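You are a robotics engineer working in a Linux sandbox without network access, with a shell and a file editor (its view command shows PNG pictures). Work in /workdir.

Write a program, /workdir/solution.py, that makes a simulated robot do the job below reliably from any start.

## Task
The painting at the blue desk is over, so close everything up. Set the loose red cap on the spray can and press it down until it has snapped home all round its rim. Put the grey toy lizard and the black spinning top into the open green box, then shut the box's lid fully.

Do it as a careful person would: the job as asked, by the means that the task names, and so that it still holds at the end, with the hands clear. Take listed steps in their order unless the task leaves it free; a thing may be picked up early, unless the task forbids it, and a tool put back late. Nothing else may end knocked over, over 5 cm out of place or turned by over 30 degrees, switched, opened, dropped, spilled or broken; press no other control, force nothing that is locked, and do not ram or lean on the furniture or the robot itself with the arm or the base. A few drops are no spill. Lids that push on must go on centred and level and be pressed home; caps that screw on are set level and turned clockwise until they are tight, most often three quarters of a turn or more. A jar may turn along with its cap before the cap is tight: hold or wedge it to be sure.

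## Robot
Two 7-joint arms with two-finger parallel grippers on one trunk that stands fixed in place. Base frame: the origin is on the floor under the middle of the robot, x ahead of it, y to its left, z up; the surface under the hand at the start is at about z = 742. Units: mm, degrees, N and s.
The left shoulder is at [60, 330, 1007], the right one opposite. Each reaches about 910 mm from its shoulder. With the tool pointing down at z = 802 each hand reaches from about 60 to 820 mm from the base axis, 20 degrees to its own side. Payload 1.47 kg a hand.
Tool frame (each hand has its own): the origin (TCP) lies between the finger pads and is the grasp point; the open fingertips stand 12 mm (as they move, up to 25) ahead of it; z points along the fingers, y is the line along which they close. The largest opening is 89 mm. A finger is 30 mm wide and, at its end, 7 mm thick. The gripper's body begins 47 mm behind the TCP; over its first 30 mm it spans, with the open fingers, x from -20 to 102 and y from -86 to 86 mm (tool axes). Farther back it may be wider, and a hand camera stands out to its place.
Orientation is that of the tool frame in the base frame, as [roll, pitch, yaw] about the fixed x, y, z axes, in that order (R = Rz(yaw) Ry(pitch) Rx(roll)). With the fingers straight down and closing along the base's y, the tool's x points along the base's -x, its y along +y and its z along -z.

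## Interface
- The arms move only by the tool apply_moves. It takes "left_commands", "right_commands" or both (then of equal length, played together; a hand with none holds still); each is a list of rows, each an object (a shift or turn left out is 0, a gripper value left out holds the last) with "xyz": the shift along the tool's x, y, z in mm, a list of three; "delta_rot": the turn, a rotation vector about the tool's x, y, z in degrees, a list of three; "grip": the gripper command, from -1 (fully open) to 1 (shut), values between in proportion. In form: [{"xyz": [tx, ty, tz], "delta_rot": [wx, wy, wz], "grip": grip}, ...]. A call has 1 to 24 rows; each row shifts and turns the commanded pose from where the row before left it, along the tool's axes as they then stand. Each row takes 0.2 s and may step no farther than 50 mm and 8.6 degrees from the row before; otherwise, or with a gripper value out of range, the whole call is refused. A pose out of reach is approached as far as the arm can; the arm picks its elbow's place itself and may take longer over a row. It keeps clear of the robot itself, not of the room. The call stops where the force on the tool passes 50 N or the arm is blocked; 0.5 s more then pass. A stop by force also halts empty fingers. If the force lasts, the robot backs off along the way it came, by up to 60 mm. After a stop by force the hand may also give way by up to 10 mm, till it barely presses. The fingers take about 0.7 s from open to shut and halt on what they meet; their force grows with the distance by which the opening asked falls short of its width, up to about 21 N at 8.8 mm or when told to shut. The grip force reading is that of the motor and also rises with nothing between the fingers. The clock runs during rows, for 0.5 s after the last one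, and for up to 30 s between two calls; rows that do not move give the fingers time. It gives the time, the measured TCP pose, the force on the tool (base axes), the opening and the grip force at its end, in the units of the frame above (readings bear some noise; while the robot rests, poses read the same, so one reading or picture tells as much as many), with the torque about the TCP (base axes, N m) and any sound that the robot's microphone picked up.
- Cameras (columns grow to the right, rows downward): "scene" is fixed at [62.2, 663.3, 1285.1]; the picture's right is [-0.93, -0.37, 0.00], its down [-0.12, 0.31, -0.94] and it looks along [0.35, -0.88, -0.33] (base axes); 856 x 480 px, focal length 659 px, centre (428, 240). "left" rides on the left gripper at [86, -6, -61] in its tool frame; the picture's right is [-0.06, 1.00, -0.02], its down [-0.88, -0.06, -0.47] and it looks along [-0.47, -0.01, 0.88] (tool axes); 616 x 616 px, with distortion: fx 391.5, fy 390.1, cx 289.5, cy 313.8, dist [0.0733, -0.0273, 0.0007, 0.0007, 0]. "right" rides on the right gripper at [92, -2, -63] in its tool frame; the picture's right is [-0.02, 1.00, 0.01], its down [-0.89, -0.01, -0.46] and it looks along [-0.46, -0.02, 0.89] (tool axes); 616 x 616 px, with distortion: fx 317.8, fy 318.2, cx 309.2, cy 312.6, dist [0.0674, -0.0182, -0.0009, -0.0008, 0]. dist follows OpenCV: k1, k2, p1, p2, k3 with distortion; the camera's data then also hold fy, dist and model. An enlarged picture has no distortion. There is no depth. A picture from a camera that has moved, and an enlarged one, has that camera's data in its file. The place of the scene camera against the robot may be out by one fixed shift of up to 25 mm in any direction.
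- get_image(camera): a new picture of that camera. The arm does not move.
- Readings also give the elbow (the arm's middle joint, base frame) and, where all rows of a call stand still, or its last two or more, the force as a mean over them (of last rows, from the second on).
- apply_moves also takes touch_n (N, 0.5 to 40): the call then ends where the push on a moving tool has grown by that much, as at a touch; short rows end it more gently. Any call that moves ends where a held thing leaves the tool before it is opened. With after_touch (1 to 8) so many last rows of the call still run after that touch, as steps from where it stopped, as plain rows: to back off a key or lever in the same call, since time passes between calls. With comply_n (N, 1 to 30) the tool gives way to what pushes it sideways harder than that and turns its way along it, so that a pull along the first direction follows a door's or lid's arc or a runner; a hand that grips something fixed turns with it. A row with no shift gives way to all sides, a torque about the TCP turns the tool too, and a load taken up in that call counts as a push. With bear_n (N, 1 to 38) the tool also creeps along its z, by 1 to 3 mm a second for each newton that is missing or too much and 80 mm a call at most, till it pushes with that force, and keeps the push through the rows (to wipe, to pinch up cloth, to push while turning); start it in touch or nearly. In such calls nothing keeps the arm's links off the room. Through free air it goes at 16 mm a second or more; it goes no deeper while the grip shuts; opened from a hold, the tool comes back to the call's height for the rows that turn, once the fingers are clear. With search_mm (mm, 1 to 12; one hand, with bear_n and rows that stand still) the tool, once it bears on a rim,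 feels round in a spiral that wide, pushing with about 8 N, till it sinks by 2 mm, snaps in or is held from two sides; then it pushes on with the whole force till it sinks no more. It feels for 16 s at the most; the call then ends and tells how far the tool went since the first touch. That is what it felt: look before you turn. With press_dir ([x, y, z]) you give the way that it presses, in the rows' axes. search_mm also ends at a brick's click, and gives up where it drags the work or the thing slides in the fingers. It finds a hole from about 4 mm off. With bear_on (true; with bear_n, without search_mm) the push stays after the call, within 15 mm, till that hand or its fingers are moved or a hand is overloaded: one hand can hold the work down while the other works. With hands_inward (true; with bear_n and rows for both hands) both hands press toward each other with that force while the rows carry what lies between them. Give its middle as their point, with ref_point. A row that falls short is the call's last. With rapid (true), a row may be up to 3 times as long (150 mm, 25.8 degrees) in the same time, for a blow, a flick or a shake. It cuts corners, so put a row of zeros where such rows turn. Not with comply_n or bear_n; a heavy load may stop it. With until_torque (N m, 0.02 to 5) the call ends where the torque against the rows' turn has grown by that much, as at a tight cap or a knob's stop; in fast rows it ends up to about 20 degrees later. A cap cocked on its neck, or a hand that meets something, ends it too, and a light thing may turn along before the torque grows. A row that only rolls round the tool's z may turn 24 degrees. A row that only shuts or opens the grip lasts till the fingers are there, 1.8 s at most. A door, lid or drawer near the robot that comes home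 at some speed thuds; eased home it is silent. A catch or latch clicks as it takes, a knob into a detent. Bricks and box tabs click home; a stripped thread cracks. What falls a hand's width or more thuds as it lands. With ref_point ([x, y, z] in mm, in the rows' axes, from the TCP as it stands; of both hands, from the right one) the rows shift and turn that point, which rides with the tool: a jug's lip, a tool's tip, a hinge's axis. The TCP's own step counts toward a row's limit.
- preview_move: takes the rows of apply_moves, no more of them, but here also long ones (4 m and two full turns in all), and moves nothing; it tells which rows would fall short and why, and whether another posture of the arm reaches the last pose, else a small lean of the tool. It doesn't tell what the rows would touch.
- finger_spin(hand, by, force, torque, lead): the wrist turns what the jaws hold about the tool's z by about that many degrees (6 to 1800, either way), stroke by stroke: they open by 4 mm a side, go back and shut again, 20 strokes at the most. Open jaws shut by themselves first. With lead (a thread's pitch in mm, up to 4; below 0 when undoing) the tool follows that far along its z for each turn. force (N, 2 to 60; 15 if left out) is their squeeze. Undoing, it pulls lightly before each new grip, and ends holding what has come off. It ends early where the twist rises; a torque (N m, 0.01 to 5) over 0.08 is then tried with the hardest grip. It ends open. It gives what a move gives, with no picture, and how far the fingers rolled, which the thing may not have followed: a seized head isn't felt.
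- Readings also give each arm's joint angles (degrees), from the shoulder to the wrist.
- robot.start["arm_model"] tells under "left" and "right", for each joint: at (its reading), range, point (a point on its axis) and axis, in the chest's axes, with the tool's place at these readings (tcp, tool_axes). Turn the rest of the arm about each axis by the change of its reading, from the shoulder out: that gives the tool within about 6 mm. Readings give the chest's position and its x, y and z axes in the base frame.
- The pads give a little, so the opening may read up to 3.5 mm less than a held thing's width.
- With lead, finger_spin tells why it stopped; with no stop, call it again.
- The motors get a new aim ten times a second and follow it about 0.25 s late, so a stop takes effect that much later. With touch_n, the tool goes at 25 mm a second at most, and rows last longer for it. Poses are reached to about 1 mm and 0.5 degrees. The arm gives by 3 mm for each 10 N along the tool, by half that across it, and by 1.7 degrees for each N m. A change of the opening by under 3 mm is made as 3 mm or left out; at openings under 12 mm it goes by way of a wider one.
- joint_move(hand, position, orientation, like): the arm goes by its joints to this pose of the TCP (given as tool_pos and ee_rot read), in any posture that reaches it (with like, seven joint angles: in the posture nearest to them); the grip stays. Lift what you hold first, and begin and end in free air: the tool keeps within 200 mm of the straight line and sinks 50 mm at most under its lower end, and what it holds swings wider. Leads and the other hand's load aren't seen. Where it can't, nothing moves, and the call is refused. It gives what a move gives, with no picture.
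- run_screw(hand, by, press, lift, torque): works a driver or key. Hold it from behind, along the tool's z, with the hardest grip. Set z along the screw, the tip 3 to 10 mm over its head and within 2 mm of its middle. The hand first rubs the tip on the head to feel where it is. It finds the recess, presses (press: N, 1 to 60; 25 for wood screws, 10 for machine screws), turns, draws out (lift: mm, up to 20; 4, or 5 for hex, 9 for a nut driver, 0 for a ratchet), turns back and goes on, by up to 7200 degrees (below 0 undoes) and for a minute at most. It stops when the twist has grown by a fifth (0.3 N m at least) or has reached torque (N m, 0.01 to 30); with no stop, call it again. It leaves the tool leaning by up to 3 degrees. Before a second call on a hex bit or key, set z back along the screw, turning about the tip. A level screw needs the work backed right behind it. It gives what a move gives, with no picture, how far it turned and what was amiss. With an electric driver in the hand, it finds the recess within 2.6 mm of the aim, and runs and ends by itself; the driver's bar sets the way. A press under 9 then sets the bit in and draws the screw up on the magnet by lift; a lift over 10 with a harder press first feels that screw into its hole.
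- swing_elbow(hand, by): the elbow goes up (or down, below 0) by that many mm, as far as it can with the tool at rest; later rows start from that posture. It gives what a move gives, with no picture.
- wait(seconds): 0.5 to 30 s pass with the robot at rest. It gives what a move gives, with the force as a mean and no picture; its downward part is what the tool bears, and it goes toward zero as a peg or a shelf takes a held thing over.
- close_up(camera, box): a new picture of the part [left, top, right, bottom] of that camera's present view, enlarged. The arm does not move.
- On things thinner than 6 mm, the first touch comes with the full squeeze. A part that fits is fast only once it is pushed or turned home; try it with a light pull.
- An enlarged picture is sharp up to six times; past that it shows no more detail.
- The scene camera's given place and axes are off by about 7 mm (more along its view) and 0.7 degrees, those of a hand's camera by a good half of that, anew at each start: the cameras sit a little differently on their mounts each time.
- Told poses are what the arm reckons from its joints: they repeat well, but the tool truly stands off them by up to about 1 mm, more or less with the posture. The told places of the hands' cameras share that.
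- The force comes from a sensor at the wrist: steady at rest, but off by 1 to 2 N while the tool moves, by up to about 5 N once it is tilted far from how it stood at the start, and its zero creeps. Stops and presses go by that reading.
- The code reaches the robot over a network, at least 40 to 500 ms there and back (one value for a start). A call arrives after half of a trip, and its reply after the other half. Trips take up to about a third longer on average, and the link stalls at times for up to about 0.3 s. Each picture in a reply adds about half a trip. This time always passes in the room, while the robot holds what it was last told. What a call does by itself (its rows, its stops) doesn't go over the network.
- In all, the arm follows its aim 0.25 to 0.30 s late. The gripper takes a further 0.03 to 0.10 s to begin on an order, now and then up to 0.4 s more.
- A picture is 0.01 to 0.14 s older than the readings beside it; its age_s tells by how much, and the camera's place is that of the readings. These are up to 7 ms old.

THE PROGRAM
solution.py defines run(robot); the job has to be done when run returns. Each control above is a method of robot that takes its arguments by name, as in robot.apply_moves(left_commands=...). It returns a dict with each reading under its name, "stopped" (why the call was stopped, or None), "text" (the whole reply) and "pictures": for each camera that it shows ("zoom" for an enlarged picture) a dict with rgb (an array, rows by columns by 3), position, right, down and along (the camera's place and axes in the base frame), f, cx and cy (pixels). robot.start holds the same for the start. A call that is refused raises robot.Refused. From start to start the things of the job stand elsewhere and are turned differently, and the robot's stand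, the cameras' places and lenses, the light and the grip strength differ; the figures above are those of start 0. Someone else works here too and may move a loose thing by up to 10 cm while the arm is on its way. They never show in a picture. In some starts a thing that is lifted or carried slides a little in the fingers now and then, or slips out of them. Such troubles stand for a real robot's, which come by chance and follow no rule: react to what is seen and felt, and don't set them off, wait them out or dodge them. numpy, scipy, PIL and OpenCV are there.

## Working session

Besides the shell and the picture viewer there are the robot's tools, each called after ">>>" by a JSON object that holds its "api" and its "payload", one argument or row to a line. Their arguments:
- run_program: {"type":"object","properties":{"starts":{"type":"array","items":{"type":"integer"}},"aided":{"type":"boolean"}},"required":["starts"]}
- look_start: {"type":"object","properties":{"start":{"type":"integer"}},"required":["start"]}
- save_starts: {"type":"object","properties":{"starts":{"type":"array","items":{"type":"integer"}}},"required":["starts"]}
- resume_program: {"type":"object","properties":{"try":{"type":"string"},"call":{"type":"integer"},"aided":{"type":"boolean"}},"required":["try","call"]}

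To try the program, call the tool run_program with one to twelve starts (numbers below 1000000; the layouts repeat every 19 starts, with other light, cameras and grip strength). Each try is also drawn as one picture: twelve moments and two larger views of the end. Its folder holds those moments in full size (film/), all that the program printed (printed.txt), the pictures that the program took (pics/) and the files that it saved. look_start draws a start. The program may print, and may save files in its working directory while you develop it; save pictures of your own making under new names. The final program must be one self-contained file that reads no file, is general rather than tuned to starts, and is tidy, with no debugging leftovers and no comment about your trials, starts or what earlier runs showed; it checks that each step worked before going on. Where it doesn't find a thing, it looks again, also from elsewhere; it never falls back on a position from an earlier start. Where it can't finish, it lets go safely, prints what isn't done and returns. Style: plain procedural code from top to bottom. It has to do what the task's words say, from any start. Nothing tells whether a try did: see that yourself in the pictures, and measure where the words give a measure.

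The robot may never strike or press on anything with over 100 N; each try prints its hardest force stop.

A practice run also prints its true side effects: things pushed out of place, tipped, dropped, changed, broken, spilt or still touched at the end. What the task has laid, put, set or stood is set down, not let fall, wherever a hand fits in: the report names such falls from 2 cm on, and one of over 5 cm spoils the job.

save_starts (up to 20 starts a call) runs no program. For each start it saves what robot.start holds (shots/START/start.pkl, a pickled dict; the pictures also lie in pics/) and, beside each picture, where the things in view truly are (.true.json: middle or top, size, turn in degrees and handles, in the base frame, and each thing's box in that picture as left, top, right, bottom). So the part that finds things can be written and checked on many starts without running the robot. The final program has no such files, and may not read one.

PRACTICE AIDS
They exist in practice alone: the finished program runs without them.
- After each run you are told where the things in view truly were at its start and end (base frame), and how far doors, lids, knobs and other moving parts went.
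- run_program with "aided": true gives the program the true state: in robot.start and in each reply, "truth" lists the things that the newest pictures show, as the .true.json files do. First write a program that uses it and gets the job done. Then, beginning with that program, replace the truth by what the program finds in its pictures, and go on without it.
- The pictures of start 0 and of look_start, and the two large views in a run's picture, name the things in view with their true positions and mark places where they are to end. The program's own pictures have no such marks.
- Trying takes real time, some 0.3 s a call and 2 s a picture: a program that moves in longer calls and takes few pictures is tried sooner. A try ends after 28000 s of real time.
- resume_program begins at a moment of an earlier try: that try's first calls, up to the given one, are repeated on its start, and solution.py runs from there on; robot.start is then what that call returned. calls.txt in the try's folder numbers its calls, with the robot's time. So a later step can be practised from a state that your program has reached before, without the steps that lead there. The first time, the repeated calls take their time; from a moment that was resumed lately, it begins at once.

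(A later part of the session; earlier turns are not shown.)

```bash
cd /workdir; cat > tab.py <<'E'
import json,glob,pickle,sys
import numpy as np
def truth(s):
    T={}
    for c in ['scene','right','left']:
        for t in json.load(open(f'shots/{s}/pics/000_{c}.true.json'))['things']:
            T.setdefault(t['name'],t); T[t['name']].setdefault('cams',[]).append(c[0])
    return T
if __name__=='__main__':
  names=set()
  for n in ['spray can','lid','toy lizard','spinning top','green parts box','green parts box lid']:
    print(n)
    for s in range(20):
        T=truth(s); names|=set(T)
        t=T.get(n)
        if t: print(s,{k:v for k,v in t.items() if k not in('name','box','moves')})
        else: print(s,None)
  print(names)
  for s in range(20):
    d=pickle.load(open(f'shots/{s}/start.pkl','rb'))
    print(s,d['left_tool_pos'],d['left_ee_rot'],d['right_tool_pos'],d['right_ee_rot'],d['chest position'],d['right_joint angles'],d['pictures']['left']['f'],d['pictures']['right']['f'])
E
python3 tab.py
```

```text
spray can
0 {'centre': [459.0, 45.0, 828.0], 'size': [64.0, 64.0, 172.0], 'yaw': 94.0, 'tilt': 0, 'foot_top_z': [741.0, 914.0], 'cams': ['s', 'r', 'l']}
1 {'centre': [358.0, -69.0, 825.0], 'size': [61.0, 61.0, 165.0], 'yaw': -87.0, 'tilt': 0, 'foot_top_z': [742.0, 907.0], 'cams': ['s', 'r', 'l']}
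2 {'centre': [298.0, 222.0, 839.0], 'size': [65.0, 65.0, 175.0], 'yaw': 134.0, 'tilt': 0, 'foot_top_z': [751.0, 927.0], 'cams': ['s', 'r', 'l']}
3 {'centre': [386.0, 51.0, 828.0], 'size': [65.0, 65.0, 176.0], 'yaw': -16.0, 'tilt': 0, 'foot_top_z': [740.0, 916.0], 'cams': ['s', 'r', 'l']}
4 {'centre': [438.0, -42.0, 834.0], 'size': [62.0, 62.0, 168.0], 'yaw': -89.0, 'tilt': 0, 'foot_top_z': [750.0, 918.0], 'cams': ['s', 'r', 'l']}
5 {'centre': [315.0, 62.0, 834.0], 'size': [68.0, 68.0, 184.0], 'yaw': -139.0, 'tilt': 0, 'foot_top_z': [742.0, 926.0], 'cams': ['s', 'r', 'l']}
6 {'centre': [323.0, 51.0, 846.0], 'size': [71.0, 71.0, 192.0], 'yaw': -105.0, 'tilt': 0, 'foot_top_z': [750.0, 942.0], 'cams': ['s', 'r', 'l']}
7 {'centre': [330.0, 59.0, 833.0], 'size': [70.0, 70.0, 188.0], 'yaw': -126.0, 'tilt': 0, 'foot_top_z': [739.0, 927.0], 'cams': ['s', 'r', 'l']}
8 {'centre': [303.0, 176.0, 835.0], 'size': [68.0, 68.0, 183.0], 'yaw': -156.0, 'tilt': 0, 'foot_top_z': [743.0, 926.0], 'cams': ['s', 'r', 'l']}
9 {'centre': [339.0, 30.0, 829.0], 'size': [62.0, 62.0, 168.0], 'yaw': 138.0, 'tilt': 0, 'foot_top_z': [745.0, 912.0], 'cams': ['s', 'r', 'l']}
10 {'centre': [305.0, 105.0, 834.0], 'size': [62.0, 62.0, 166.0], 'yaw': -165.0, 'tilt': 0, 'foot_top_z': [751.0, 917.0], 'cams': ['s', 'r', 'l']}
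11 {'centre': [466.0, -6.0, 825.0], 'size': [61.0, 61.0, 165.0], 'yaw': -98.0, 'tilt': 0, 'foot_top_z': [742.0, 908.0], 'cams': ['s', 'r', 'l']}
12 {'centre': [423.0, 91.0, 838.0], 'size': [69.0, 69.0, 187.0], 'yaw': 114.0, 'tilt': 0, 'foot_top_z': [744.0, 931.0], 'cams': ['s', 'r', 'l']}
13 {'centre': [316.0, 50.0, 831.0], 'size': [69.0, 69.0, 188.0], 'yaw': -105.0, 'tilt': 0, 'foot_top_z': [737.0, 925.0], 'cams': ['s', 'r', 'l']}
14 {'centre': [374.0, 219.0, 830.0], 'size': [61.0, 61.0, 166.0], 'yaw': -70.0, 'tilt': 0, 'foot_top_z': [747.0, 913.0], 'cams': ['s', 'r', 'l']}
15 {'centre': [300.0, 23.0, 843.0], 'size': [65.0, 65.0, 177.0], 'yaw': -101.0, 'tilt': 0, 'foot_top_z': [755.0, 931.0], 'cams': ['s', 'r', 'l']}
16 {'centre': [310.0, 155.0, 845.0], 'size': [69.0, 69.0, 186.0], 'yaw': -83.0, 'tilt': 0, 'foot_top_z': [753.0, 938.0], 'cams': ['s', 'r', 'l']}
17 {'centre': [262.0, 127.0, 840.0], 'size': [67.0, 67.0, 182.0], 'yaw': 8.0, 'tilt': 0, 'foot_top_z': [749.0, 931.0], 'cams': ['s', 'r', 'l']}
18 {'centre': [315.0, 164.0, 839.0], 'size': [63.0, 63.0, 170.0], 'yaw': 138.0, 'tilt': 0, 'foot_top_z': [754.0, 924.0], 'cams': ['s', 'r', 'l']}
19 {'centre': [459.0, 45.0, 828.0], 'size': [64.0, 64.0, 172.0], 'yaw': 94.0, 'tilt': 0, 'foot_top_z': [741.0, 914.0], 'cams': ['s', 'r', 'l']}
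lid
0 {'centre': [453.0, 137.0, 766.0], 'size': [64.0, 64.0, 50.0], 'yaw': -96.0, 'tilt': 0, 'foot_top_z': [742.0, 791.0], 'cams': ['s', 'r', 'l']}
1 {'centre': [463.0, 42.0, 766.0], 'size': [61.0, 61.0, 48.0], 'yaw': -64.0, 'tilt': 0, 'foot_top_z': [742.0, 790.0], 'cams': ['s', 'r', 'l']}
2 {'centre': [375.0, 170.0, 777.0], 'size': [65.0, 65.0, 51.0], 'yaw': -59.0, 'tilt': 0, 'foot_top_z': [751.0, 802.0], 'cams': ['s', 'r', 'l']}
3 {'centre': [416.0, 156.0, 766.0], 'size': [65.0, 65.0, 51.0], 'yaw': -49.0, 'tilt': 0, 'foot_top_z': [740.0, 791.0], 'cams': ['s', 'r', 'l']}
4 {'centre': [391.0, 81.0, 775.0], 'size': [62.0, 62.0, 48.0], 'yaw': -124.0, 'tilt': 0, 'foot_top_z': [750.0, 799.0], 'cams': ['s', 'r', 'l']}
5 {'centre': [481.0, 130.0, 769.0], 'size': [68.0, 68.0, 53.0], 'yaw': -55.0, 'tilt': 0, 'foot_top_z': [742.0, 795.0], 'cams': ['s', 'r', 'l']}
6 {'centre': [420.0, 164.0, 778.0], 'size': [71.0, 71.0, 55.0], 'yaw': -118.0, 'tilt': 0, 'foot_top_z': [750.0, 806.0], 'cams': ['s', 'r', 'l']}
7 {'centre': [402.0, 131.0, 766.0], 'size': [70.0, 70.0, 54.0], 'yaw': -147.0, 'tilt': 0, 'foot_top_z': [739.0, 793.0], 'cams': ['s', 'r', 'l']}
8 {'centre': [389.0, 127.0, 770.0], 'size': [68.0, 68.0, 53.0], 'yaw': -132.0, 'tilt': 0, 'foot_top_z': [743.0, 796.0], 'cams': ['s', 'r', 'l']}
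9 {'centre': [420.0, 137.0, 769.0], 'size': [62.0, 62.0, 48.0], 'yaw': -93.0, 'tilt': 0, 'foot_top_z': [745.0, 793.0], 'cams': ['s', 'r', 'l']}
10 {'centre': [345.0, 201.0, 775.0], 'size': [62.0, 62.0, 48.0], 'yaw': -105.0, 'tilt': 0, 'foot_top_z': [751.0, 799.0], 'cams': ['s', 'r', 'l']}
11 {'centre': [446.0, 84.0, 766.0], 'size': [61.0, 61.0, 48.0], 'yaw': -145.0, 'tilt': 0, 'foot_top_z': [742.0, 790.0], 'cams': ['s', 'r', 'l']}
12 {'centre': [474.0, 212.0, 771.0], 'size': [69.0, 69.0, 54.0], 'yaw': -84.0, 'tilt': 0, 'foot_top_z': [744.0, 798.0], 'cams': ['s', 'r', 'l']}
13 {'centre': [422.0, 153.0, 764.0], 'size': [69.0, 69.0, 54.0], 'yaw': -56.0, 'tilt': 0, 'foot_top_z': [737.0, 791.0], 'cams': ['s', 'r', 'l']}
14 {'centre': [517.0, 198.0, 771.0], 'size': [61.0, 61.0, 48.0], 'yaw': -56.0, 'tilt': 0, 'foot_top_z': [747.0, 795.0], 'cams': ['s', 'r', 'l']}
15 {'centre': [372.0, 201.0, 780.0], 'size': [65.0, 65.0, 51.0], 'yaw': -107.0, 'tilt': 0, 'foot_top_z': [755.0, 806.0], 'cams': ['s', 'r', 'l']}
16 {'centre': [424.0, 156.0, 779.0], 'size': [69.0, 69.0, 53.0], 'yaw': -121.0, 'tilt': 0, 'foot_top_z': [753.0, 806.0], 'cams': ['s', 'r', 'l']}
17 {'centre': [403.0, 185.0, 775.0], 'size': [67.0, 67.0, 52.0], 'yaw': -69.0, 'tilt': 0, 'foot_top_z': [749.0, 802.0], 'cams': ['s', 'r', 'l']}
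18 {'centre': [406.0, 86.0, 778.0], 'size': [63.0, 63.0, 49.0], 'yaw': -67.0, 'tilt': 0, 'foot_top_z': [754.0, 803.0], 'cams': ['s', 'r', 'l']}
19 {'centre': [453.0, 137.0, 766.0], 'size': [64.0, 64.0, 50.0], 'yaw': -96.0, 'tilt': 0, 'foot_top_z': [742.0, 791.0], 'cams': ['s', 'r', 'l']}
toy lizard
0 {'centre': [676.0, -421.0, 747.0], 'size': [68.0, 40.0, 11.0], 'yaw': -72.0, 'tilt': 0, 'foot_top_z': [741.0, 752.0], 'cams': ['s', 'r', 'l']}
1 {'centre': [711.0, -522.0, 748.0], 'size': [68.0, 40.0, 11.0], 'yaw': -86.0, 'tilt': 0, 'foot_top_z': [742.0, 753.0], 'cams': ['s', 'r', 'l']}
2 {'centre': [653.0, -417.0, 757.0], 'size': [68.0, 40.0, 11.0], 'yaw': -87.0, 'tilt': 0, 'foot_top_z': [751.0, 762.0], 'cams': ['s', 's', 'r', 'r', 'l', 'l']}
3 {'centre': [690.0, -372.0, 746.0], 'size': [68.0, 40.0, 11.0], 'yaw': -81.0, 'tilt': 0, 'foot_top_z': [740.0, 751.0], 'cams': ['s', 'r', 'l']}
4 {'centre': [633.0, -499.0, 756.0], 'size': [68.0, 40.0, 11.0], 'yaw': -94.0, 'tilt': 0, 'foot_top_z': [750.0, 761.0], 'cams': ['s', 'r', 'l']}
5 {'centre': [640.0, -454.0, 748.0], 'size': [68.0, 40.0, 11.0], 'yaw': -77.0, 'tilt': 0, 'foot_top_z': [742.0, 753.0], 'cams': ['s', 'r', 'l']}
6 {'centre': [619.0, -415.0, 756.0], 'size': [68.0, 40.0, 11.0], 'yaw': -90.0, 'tilt': 0, 'foot_top_z': [750.0, 761.0], 'cams': ['s', 'r', 'l']}
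7 {'centre': [673.0, -389.0, 744.0], 'size': [68.0, 40.0, 11.0], 'yaw': -82.0, 'tilt': 0, 'foot_top_z': [739.0, 750.0], 'cams': ['s', 's', 'r', 'r', 'l', 'l']}
8 {'centre': [676.0, -391.0, 749.0], 'size': [68.0, 40.0, 11.0], 'yaw': -78.0, 'tilt': 0, 'foot_top_z': [743.0, 754.0], 'cams': ['s', 's', 'r', 'r', 'l', 'l']}
9 {'centre': [673.0, -386.0, 750.0], 'size': [68.0, 40.0, 11.0], 'yaw': -81.0, 'tilt': 0, 'foot_top_z': [745.0, 756.0], 'cams': ['s', 'r', 'l']}
10 {'centre': [669.0, -357.0, 756.0], 'size': [68.0, 40.0, 11.0], 'yaw': -76.0, 'tilt': 0, 'foot_top_z': [751.0, 762.0], 'cams': ['s', 'r', 'l']}
11 {'centre': [635.0, -457.0, 748.0], 'size': [68.0, 40.0, 11.0], 'yaw': -85.0, 'tilt': 0, 'foot_top_z': [742.0, 753.0], 'cams': ['s', 's', 'r', 'r', 'l', 'l']}
12 {'centre': [727.0, -393.0, 749.0], 'size': [68.0, 40.0, 11.0], 'yaw': -66.0, 'tilt': 0, 'foot_top_z': [744.0, 755.0], 'cams': ['s', 's', 'r', 'r', 'l', 'l']}
13 {'centre': [655.0, -416.0, 742.0], 'size': [68.0, 40.0, 11.0], 'yaw': -88.0, 'tilt': 0, 'foot_top_z': [737.0, 748.0], 'cams': ['s', 'r', 'l']}
14 {'centre': [790.0, -313.0, 752.0], 'size': [68.0, 40.0, 11.0], 'yaw': -64.0, 'tilt': 0, 'foot_top_z': [747.0, 758.0], 'cams': ['s', 'r', 'l']}
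15 {'centre': [619.0, -439.0, 760.0], 'size': [68.0, 40.0, 11.0], 'yaw': -88.0, 'tilt': 0, 'foot_top_z': [755.0, 766.0], 'cams': ['s', 'r', 'l']}
16 {'centre': [730.0, -378.0, 758.0], 'size': [68.0, 40.0, 11.0], 'yaw': -83.0, 'tilt': 0, 'foot_top_z': [753.0, 764.0], 'cams': ['s', 'r', 'l']}
17 {'centre': [642.0, -393.0, 755.0], 'size': [68.0, 40.0, 11.0], 'yaw': -71.0, 'tilt': 0, 'foot_top_z': [749.0, 760.0], 'cams': ['s', 'r', 'l']}
18 {'centre': [656.0, -469.0, 759.0], 'size': [68.0, 40.0, 11.0], 'yaw': -86.0, 'tilt': 0, 'foot_top_z': [754.0, 765.0], 'cams': ['s', 's', 'r', 'r', 'l', 'l']}
19 {'centre': [676.0, -422.0, 747.0], 'size': [68.0, 40.0, 11.0], 'yaw': -73.0, 'tilt': 0, 'foot_top_z': [741.0, 752.0], 'cams': ['s', 'r', 'l']}
spinning top
0 {'centre': [667.0, -259.0, 768.0], 'size': [50.0, 50.0, 45.0], 'yaw': -53.0, 'tilt': 0, 'foot_top_z': [745.0, 790.0], 'cams': ['s', 'r', 'l']}
1 {'centre': [704.0, -377.0, 769.0], 'size': [50.0, 50.0, 45.0], 'yaw': 136.0, 'tilt': 0, 'foot_top_z': [746.0, 791.0], 'cams': ['s', 'r', 'l']}
2 {'centre': [654.0, -272.0, 778.0], 'size': [50.0, 50.0, 45.0], 'yaw': -153.0, 'tilt': 0, 'foot_top_z': [755.0, 800.0], 'cams': ['s', 'r', 'l']}
3 {'centre': [653.0, -213.0, 767.0], 'size': [50.0, 50.0, 45.0], 'yaw': 104.0, 'tilt': 0, 'foot_top_z': [744.0, 789.0], 'cams': ['s', 'r', 'l']}
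4 {'centre': [641.0, -340.0, 777.0], 'size': [50.0, 50.0, 45.0], 'yaw': 159.0, 'tilt': 0, 'foot_top_z': [754.0, 799.0], 'cams': ['s', 'r', 'l']}
5 {'centre': [629.0, -319.0, 769.0], 'size': [50.0, 50.0, 45.0], 'yaw': -18.0, 'tilt': 0, 'foot_top_z': [746.0, 791.0], 'cams': ['s', 'r', 'l']}
6 {'centre': [599.0, -280.0, 777.0], 'size': [50.0, 50.0, 45.0], 'yaw': -20.0, 'tilt': 0, 'foot_top_z': [754.0, 799.0], 'cams': ['s', 'r', 'l']}
7 {'centre': [670.0, -246.0, 765.0], 'size': [50.0, 50.0, 45.0], 'yaw': 36.0, 'tilt': 0, 'foot_top_z': [743.0, 788.0], 'cams': ['s', 'r', 'l']}
8 {'centre': [625.0, -255.0, 770.0], 'size': [50.0, 50.0, 45.0], 'yaw': -106.0, 'tilt': 0, 'foot_top_z': [747.0, 792.0], 'cams': ['s', 'r', 'l']}
9 {'centre': [665.0, -260.0, 771.0], 'size': [50.0, 50.0, 45.0], 'yaw': -109.0, 'tilt': 0, 'foot_top_z': [749.0, 794.0], 'cams': ['s', 'r', 'l']}
10 {'centre': [631.0, -231.0, 777.0], 'size': [50.0, 50.0, 45.0], 'yaw': -75.0, 'tilt': 0, 'foot_top_z': [755.0, 800.0], 'cams': ['s', 'r', 'l']}
11 {'centre': [651.0, -319.0, 769.0], 'size': [50.0, 50.0, 45.0], 'yaw': -177.0, 'tilt': 0, 'foot_top_z': [746.0, 791.0], 'cams': ['s', 'r', 'l']}
12 {'centre': [700.0, -243.0, 770.0], 'size': [50.0, 50.0, 45.0], 'yaw': -47.0, 'tilt': 0, 'foot_top_z': [748.0, 793.0], 'cams': ['s', 'r', 'l']}
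13 {'centre': [621.0, -267.0, 763.0], 'size': [50.0, 50.0, 45.0], 'yaw': 30.0, 'tilt': 0, 'foot_top_z': [741.0, 786.0], 'cams': ['s', 'r', 'l']}
14 {'centre': [759.0, -176.0, 773.0], 'size': [50.0, 50.0, 45.0], 'yaw': -49.0, 'tilt': 0, 'foot_top_z': [751.0, 796.0], 'cams': ['s', 'r', 'l']}
15 {'centre': [633.0, -304.0, 781.0], 'size': [50.0, 50.0, 45.0], 'yaw': -123.0, 'tilt': 0, 'foot_top_z': [759.0, 804.0], 'cams': ['s', 'r', 'l']}
16 {'centre': [738.0, -240.0, 779.0], 'size': [50.0, 50.0, 45.0], 'yaw': 23.0, 'tilt': 0, 'foot_top_z': [757.0, 802.0], 'cams': ['s', 'r', 'l']}
17 {'centre': [641.0, -241.0, 776.0], 'size': [50.0, 50.0, 45.0], 'yaw': -155.0, 'tilt': 0, 'foot_top_z': [753.0, 798.0], 'cams': ['s', 'r', 'l']}
18 {'centre': [658.0, -324.0, 780.0], 'size': [50.0, 50.0, 45.0], 'yaw': -41.0, 'tilt': 0, 'foot_top_z': [758.0, 803.0], 'cams': ['s', 'r', 'l']}
19 {'centre': [667.0, -260.0, 768.0], 'size': [50.0, 50.0, 45.0], 'yaw': -53.0, 'tilt': 0, 'foot_top_z': [745.0, 790.0], 'cams': ['s', 'r', 'l']}
green parts box
0 {'centre': [393.0, -129.0, 801.0], 'size': [158.0, 109.0, 119.0], 'yaw': -93.0, 'tilt': 0, 'foot_top_z': [742.0, 860.0], 'cams': ['s', 'r', 'l']}
1 {'centre': [430.0, -200.0, 800.0], 'size': [155.0, 107.0, 116.0], 'yaw': -82.0, 'tilt': 0, 'foot_top_z': [742.0, 859.0], 'cams': ['s', 'r', 'l']}
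2 {'centre': [367.0, -122.0, 810.0], 'size': [154.0, 107.0, 116.0], 'yaw': -98.0, 'tilt': 0, 'foot_top_z': [752.0, 868.0], 'cams': ['s', 'r', 'l']}
3 {'centre': [380.0, -105.0, 802.0], 'size': [164.0, 113.0, 123.0], 'yaw': -94.0, 'tilt': 0, 'foot_top_z': [740.0, 864.0], 'cams': ['s', 'r', 'l']}
4 {'centre': [376.0, -168.0, 811.0], 'size': [161.0, 112.0, 122.0], 'yaw': -102.0, 'tilt': 0, 'foot_top_z': [750.0, 872.0], 'cams': ['s', 'r', 'l']}
5 {'centre': [376.0, -124.0, 803.0], 'size': [162.0, 112.0, 122.0], 'yaw': -104.0, 'tilt': 0, 'foot_top_z': [742.0, 864.0], 'cams': ['s', 'r', 'l']}
6 {'centre': [345.0, -101.0, 811.0], 'size': [162.0, 112.0, 122.0], 'yaw': -94.0, 'tilt': 0, 'foot_top_z': [750.0, 872.0], 'cams': ['s', 'r', 'l']}
7 {'centre': [372.0, -120.0, 798.0], 'size': [157.0, 109.0, 119.0], 'yaw': -86.0, 'tilt': 0, 'foot_top_z': [739.0, 857.0], 'cams': ['s', 'r', 'l']}
8 {'centre': [374.0, -120.0, 802.0], 'size': [155.0, 107.0, 116.0], 'yaw': -98.0, 'tilt': 0, 'foot_top_z': [743.0, 860.0], 'cams': ['s', 'r', 'l']}
9 {'centre': [362.0, -114.0, 807.0], 'size': [164.0, 114.0, 124.0], 'yaw': -90.0, 'tilt': 0, 'foot_top_z': [745.0, 869.0], 'cams': ['s', 'r', 'l']}
10 {'centre': [362.0, -88.0, 813.0], 'size': [165.0, 115.0, 124.0], 'yaw': -80.0, 'tilt': 0, 'foot_top_z': [751.0, 875.0], 'cams': ['s', 'r', 'l']}
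11 {'centre': [365.0, -140.0, 805.0], 'size': [165.0, 115.0, 124.0], 'yaw': -81.0, 'tilt': 0, 'foot_top_z': [742.0, 867.0], 'cams': ['s', 'r', 'l']}
12 {'centre': [435.0, -90.0, 802.0], 'size': [153.0, 106.0, 115.0], 'yaw': -84.0, 'tilt': 0, 'foot_top_z': [744.0, 859.0], 'cams': ['s', 'r', 'l']}
13 {'centre': [373.0, -121.0, 796.0], 'size': [157.0, 109.0, 118.0], 'yaw': -89.0, 'tilt': 0, 'foot_top_z': [737.0, 855.0], 'cams': ['s', 'r', 'l']}
14 {'centre': [467.0, -55.0, 806.0], 'size': [157.0, 108.0, 118.0], 'yaw': -78.0, 'tilt': 0, 'foot_top_z': [747.0, 865.0], 'cams': ['s', 'r', 'l']}
15 {'centre': [353.0, -110.0, 813.0], 'size': [156.0, 108.0, 117.0], 'yaw': -87.0, 'tilt': 0, 'foot_top_z': [755.0, 872.0], 'cams': ['s', 'r', 'l']}
16 {'centre': [425.0, -107.0, 811.0], 'size': [156.0, 108.0, 117.0], 'yaw': -87.0, 'tilt': 0, 'foot_top_z': [753.0, 870.0], 'cams': ['s', 'r', 'l']}
17 {'centre': [347.0, -100.0, 810.0], 'size': [161.0, 111.0, 121.0], 'yaw': -93.0, 'tilt': 0, 'foot_top_z': [749.0, 870.0], 'cams': ['s', 'r', 'l']}
18 {'centre': [376.0, -165.0, 815.0], 'size': [162.0, 112.0, 122.0], 'yaw': -96.0, 'tilt': 0, 'foot_top_z': [754.0, 876.0], 'cams': ['s', 'r', 'l']}
19 {'centre': [393.0, -129.0, 801.0], 'size': [158.0, 109.0, 119.0], 'yaw': -93.0, 'tilt': 0, 'foot_top_z': [742.0, 860.0], 'cams': ['s', 'r', 'l']}
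green parts box lid
0 {'centre': [446.0, -132.0, 917.0], 'handles': [[439.0, -131.0, 967.0]], 'axis': [0.05, 1.0, 0.0], 'pivot': [445.0, -132.0, 864.0], 'now': 112.0, 'shut_open': [0.0, 112.0], 'cams': ['s', 'r', 'l']}
1 {'centre': [482.0, -194.0, 914.0], 'handles': [[475.0, -194.0, 963.0]], 'axis': [-0.13, 0.99, 0.0], 'pivot': [481.0, -194.0, 862.0], 'now': 112.0, 'shut_open': [0.0, 112.0], 'cams': ['s', 'r', 'l']}
2 {'centre': [419.0, -129.0, 923.0], 'handles': [[412.0, -128.0, 972.0]], 'axis': [0.14, 0.99, 0.0], 'pivot': [417.0, -129.0, 871.0], 'now': 112.0, 'shut_open': [0.0, 112.0], 'cams': ['s', 'r', 'l']}
3 {'centre': [436.0, -110.0, 922.0], 'handles': [[428.0, -109.0, 974.0]], 'axis': [0.08, 1.0, 0.0], 'pivot': [434.0, -109.0, 868.0], 'now': 112.0, 'shut_open': [0.0, 112.0], 'cams': ['s', 'r', 'l']}
4 {'centre': [430.0, -179.0, 929.0], 'handles': [[422.0, -178.0, 981.0]], 'axis': [0.2, 0.98, 0.0], 'pivot': [428.0, -179.0, 876.0], 'now': 112.0, 'shut_open': [0.0, 112.0], 'cams': ['s', 'r', 'l']}
5 {'centre': [425.0, -136.0, 922.0], 'handles': [[413.0, -133.0, 972.0]], 'axis': [0.24, 0.97, 0.0], 'pivot': [428.0, -137.0, 868.0], 'now': 106.7, 'shut_open': [0.0, 112.0], 'cams': ['s', 'r', 'l']}
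6 {'centre': [400.0, -105.0, 930.0], 'handles': [[392.0, -104.0, 981.0]], 'axis': [0.06, 1.0, 0.0], 'pivot': [398.0, -104.0, 876.0], 'now': 112.0, 'shut_open': [0.0, 112.0], 'cams': ['s', 'r', 'l']}
7 {'centre': [425.0, -117.0, 914.0], 'handles': [[418.0, -117.0, 964.0]], 'axis': [-0.06, 1.0, 0.0], 'pivot': [424.0, -117.0, 861.0], 'now': 112.0, 'shut_open': [0.0, 112.0], 'cams': ['s', 'r', 'l']}
8 {'centre': [417.0, -126.0, 915.0], 'handles': [[403.0, -124.0, 962.0]], 'axis': [0.14, 0.99, 0.0], 'pivot': [424.0, -127.0, 863.0], 'now': 103.1, 'shut_open': [0.0, 112.0], 'cams': ['s', 'r', 'l']}
9 {'centre': [409.0, -113.0, 927.0], 'handles': [[394.0, -113.0, 977.0]], 'axis': [-0.01, 1.0, 0.0], 'pivot': [416.0, -113.0, 872.0], 'now': 103.1, 'shut_open': [0.0, 112.0], 'cams': ['s', 'r', 'l']}
10 {'centre': [414.0, -79.0, 934.0], 'handles': [[404.0, -81.0, 986.0]], 'axis': [-0.17, 0.99, 0.0], 'pivot': [415.0, -79.0, 879.0], 'now': 109.0, 'shut_open': [0.0, 112.0], 'cams': ['s', 'r', 'l']}
11 {'centre': [420.0, -132.0, 926.0], 'handles': [[413.0, -133.0, 978.0]], 'axis': [-0.15, 0.99, 0.0], 'pivot': [419.0, -132.0, 871.0], 'now': 112.0, 'shut_open': [0.0, 112.0], 'cams': ['s', 'r', 'l']}
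12 {'centre': [486.0, -85.0, 914.0], 'handles': [[479.0, -85.0, 963.0]], 'axis': [-0.1, 1.0, 0.0], 'pivot': [485.0, -85.0, 863.0], 'now': 112.0, 'shut_open': [0.0, 112.0], 'cams': ['s', 'r', 'l']}
13 {'centre': [427.0, -120.0, 911.0], 'handles': [[419.0, -120.0, 961.0]], 'axis': [-0.02, 1.0, 0.0], 'pivot': [425.0, -120.0, 859.0], 'now': 112.0, 'shut_open': [0.0, 112.0], 'cams': ['s', 'r', 'l']}
14 {'centre': [515.0, -45.0, 921.0], 'handles': [[505.0, -47.0, 970.0]], 'axis': [-0.2, 0.98, 0.0], 'pivot': [517.0, -45.0, 869.0], 'now': 108.4, 'shut_open': [0.0, 112.0], 'cams': ['s', 'r', 'l']}
15 {'centre': [402.0, -108.0, 927.0], 'handles': [[392.0, -108.0, 976.0]], 'axis': [-0.05, 1.0, 0.0], 'pivot': [404.0, -108.0, 875.0], 'now': 108.2, 'shut_open': [0.0, 112.0], 'cams': ['s', 'r', 'l']}
16 {'centre': [477.0, -105.0, 925.0], 'handles': [[470.0, -105.0, 975.0]], 'axis': [-0.05, 1.0, 0.0], 'pivot': [476.0, -105.0, 873.0], 'now': 112.0, 'shut_open': [0.0, 112.0], 'cams': ['s', 'r', 'l']}
17 {'centre': [402.0, -103.0, 927.0], 'handles': [[394.0, -102.0, 978.0]], 'axis': [0.06, 1.0, 0.0], 'pivot': [400.0, -103.0, 874.0], 'now': 112.0, 'shut_open': [0.0, 112.0], 'cams': ['s', 'r', 'l']}
18 {'centre': [428.0, -170.0, 934.0], 'handles': [[418.0, -169.0, 985.0]], 'axis': [0.1, 1.0, 0.0], 'pivot': [429.0, -170.0, 880.0], 'now': 109.2, 'shut_open': [0.0, 112.0], 'cams': ['s', 'r', 'l']}
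19 {'centre': [446.0, -132.0, 917.0], 'handles': [[439.0, -132.0, 967.0]], 'axis': [0.05, 1.0, 0.0], 'pivot': [445.0, -132.0, 864.0], 'now': 112.0, 'shut_open': [0.0, 112.0], 'cams': ['s', 'r', 'l']}
{'black tray', 'open printer stop button', 'toy lizard', 'open printer gantry', 'model tree', 'spool feeder', 'open printer preheat button', 'brass nozzle', 'model tower', 'green parts box lid', 'gantry lead', 'lid', 'spool feeder dry button', 'green parts box inside', 'open printer start button', 'spool feeder lid', 'spray can', 'spinning top', 'nozzle tray', 'green parts box', 'filament spool'}
0 [383.1, 80.4, 1100.6] [180.0, 0.0, -179.9] [276.4, -161.5, 1174.1] [180.0, 0.0, 180.0] [-0.0, -0.0, 1007.0] [-70.5, -70.9, 31.2, 106.6, 42.0, 133.0, 152.3] 391.5 317.8
1 [319.2, -30.3, 1154.3] [-180.0, 0.0, 179.9] [349.7, -403.5, 1123.0] [180.0, 0.0, 180.0] [-0.0, -0.0, 1007.1] [-53.7, -38.4, 24.8, 120.7, 15.2, 94.9, 147.6] 366.7 370.0
2 [380.0, 93.9, 1131.0] [180.0, 0.0, -180.0] [476.1, -242.3, 1114.5] [-180.0, 0.0, -179.9] [-0.1, 0.0, 1007.0] [-96.2, -59.6, 56.5, 98.1, 51.7, 113.7, 148.0] 308.6 333.4
3 [381.0, 87.5, 1199.2] [180.0, -0.1, 179.9] [325.8, -217.3, 1174.9] [-180.0, 0.1, 180.0] [0.0, 0.2, 1007.1] [-56.8, -52.7, 36.2, 108.4, 31.2, 114.6, 161.2] 296.4 327.7
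4 [529.0, 72.8, 1119.3] [-179.9, 0.0, -179.9] [312.0, -341.4, 1157.2] [179.9, 0.0, -179.9] [-0.1, 0.0, 1006.9] [-57.0, -49.1, 26.3, 117.9, 20.5, 107.0, 147.2] 353.5 322.6
5 [381.8, 86.8, 1152.6] [180.0, 0.0, 179.9] [425.3, -303.4, 1151.0] [-180.0, 0.1, 180.0] [0.1, 0.1, 1007.0] [-53.7, -28.7, 40.5, 105.3, 18.4, 96.9, 165.4] 353.7 331.9
6 [382.7, 83.6, 1183.6] [-180.0, 0.0, -179.9] [322.8, -221.6, 1200.5] [-180.0, 0.0, -179.8] [0.2, -0.1, 1007.0] [-66.0, -54.3, 35.4, 102.2, 33.5, 121.6, 155.5] 302.1 306.5
7 [381.7, 85.6, 1177.8] [-179.8, -0.1, 179.9] [367.5, -281.1, 1094.7] [-180.0, 0.0, -180.0] [0.1, -0.1, 1006.9] [-49.8, -45.2, 36.9, 123.6, 25.3, 94.8, 160.3] 381.6 332.8
8 [387.1, 60.1, 1198.8] [180.0, 0.0, 180.0] [538.0, -290.7, 1140.1] [180.0, 0.0, -180.0] [-0.1, -0.1, 1007.0] [-107.4, -40.6, 74.4, 82.9, 40.6, 105.5, 155.3] 357.4 313.4
9 [387.1, 60.0, 1213.0] [180.0, 0.0, 180.0] [314.5, -233.1, 1169.8] [-180.0, 0.0, 180.0] [0.0, -0.2, 1007.1] [-59.3, -56.0, 34.1, 111.2, 31.1, 116.1, 156.3] 385.9 381.5
10 [368.0, 134.2, 1157.9] [180.0, 0.0, 180.0] [282.1, -151.6, 1184.4] [179.9, 0.3, 179.8] [0.1, -0.2, 1007.0] [-68.0, -67.6, 32.6, 103.7, 42.3, 131.6, 157.1] 310.3 300.6
11 [457.7, 68.0, 1162.3] [180.0, 0.0, 180.0] [425.3, -323.5, 1127.7] [-180.0, 0.1, -180.0] [0.1, -0.1, 1007.1] [-68.8, -36.9, 46.4, 109.5, 26.0, 97.0, 154.6] 323.8 382.1
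12 [378.8, 99.2, 1138.9] [180.0, 0.0, -179.9] [432.1, -313.9, 1108.0] [-179.9, 0.0, -179.9] [-0.0, 0.1, 1006.8] [-61.9, -33.5, 45.7, 112.6, 23.2, 91.9, 159.4] 327.4 299.4
13 [383.7, 77.3, 1119.2] [-180.0, 0.0, 180.0] [392.4, -317.0, 1118.9] [-179.9, 0.0, -180.0] [0.1, 0.1, 1007.0] [-53.7, -37.8, 36.7, 116.6, 21.5, 94.8, 158.7] 375.1 368.3
14 [368.2, 132.3, 1123.3] [180.0, 0.0, 180.0] [281.7, -153.0, 1181.2] [-180.0, 0.0, 180.0] [-0.1, -0.0, 1006.9] [-67.3, -67.5, 33.0, 104.4, 41.8, 131.0, 157.0] 301.7 317.9
15 [381.8, 87.6, 1115.2] [180.0, 0.0, -179.9] [325.1, -218.7, 1142.3] [180.0, 0.0, -179.9] [0.1, -0.1, 1007.0] [-54.4, -55.5, 36.8, 115.6, 31.8, 110.5, 160.7] 298.3 320.7
16 [373.1, 116.5, 1134.4] [179.8, 0.0, 179.9] [335.9, -199.6, 1146.6] [-179.9, 0.0, 179.8] [0.0, 0.0, 1007.1] [1.4, -32.4, 15.5, 115.4, 8.2, 96.1, -164.4] 326.7 336.7
17 [375.7, 110.7, 1185.8] [179.9, -0.1, 180.0] [313.5, -235.5, 1190.2] [-179.8, 0.0, -179.9] [0.1, 0.0, 1007.0] [-56.7, -51.9, 33.1, 107.1, 28.6, 116.7, 158.9] 359.9 326.6
18 [319.0, 31.8, 1145.0] [180.0, 0.0, -179.9] [431.8, -356.7, 1152.2] [180.0, -0.1, -180.0] [-0.1, -0.1, 1007.2] [-63.3, -27.4, 42.1, 103.8, 18.1, 97.0, 157.7] 311.0 311.5
19 [376.6, 106.1, 1162.4] [-180.0, 0.0, 180.0] [392.6, -245.7, 1150.3] [-180.0, 0.0, 180.0] [-0.0, 0.1, 1007.0] [-65.4, -45.9, 44.9, 107.1, 31.8, 106.3, 159.2] 304.0 310.5
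```

```bash
cd /workdir; mkdir -p v; python3 -c "
from PIL import Image
for c in ['right','left']:
  for k in range(2):
    M=Image.new('RGB',(616*3,616*3))
    for i in range(9):
        M.paste(Image.open(f'shots/{k*9+i}/pics/000_{c}.png'),(616*(i%3),616*(i//3)))
    M.save(f'v/m_{c}{k}.png')
"
```

```text
(no output)
```

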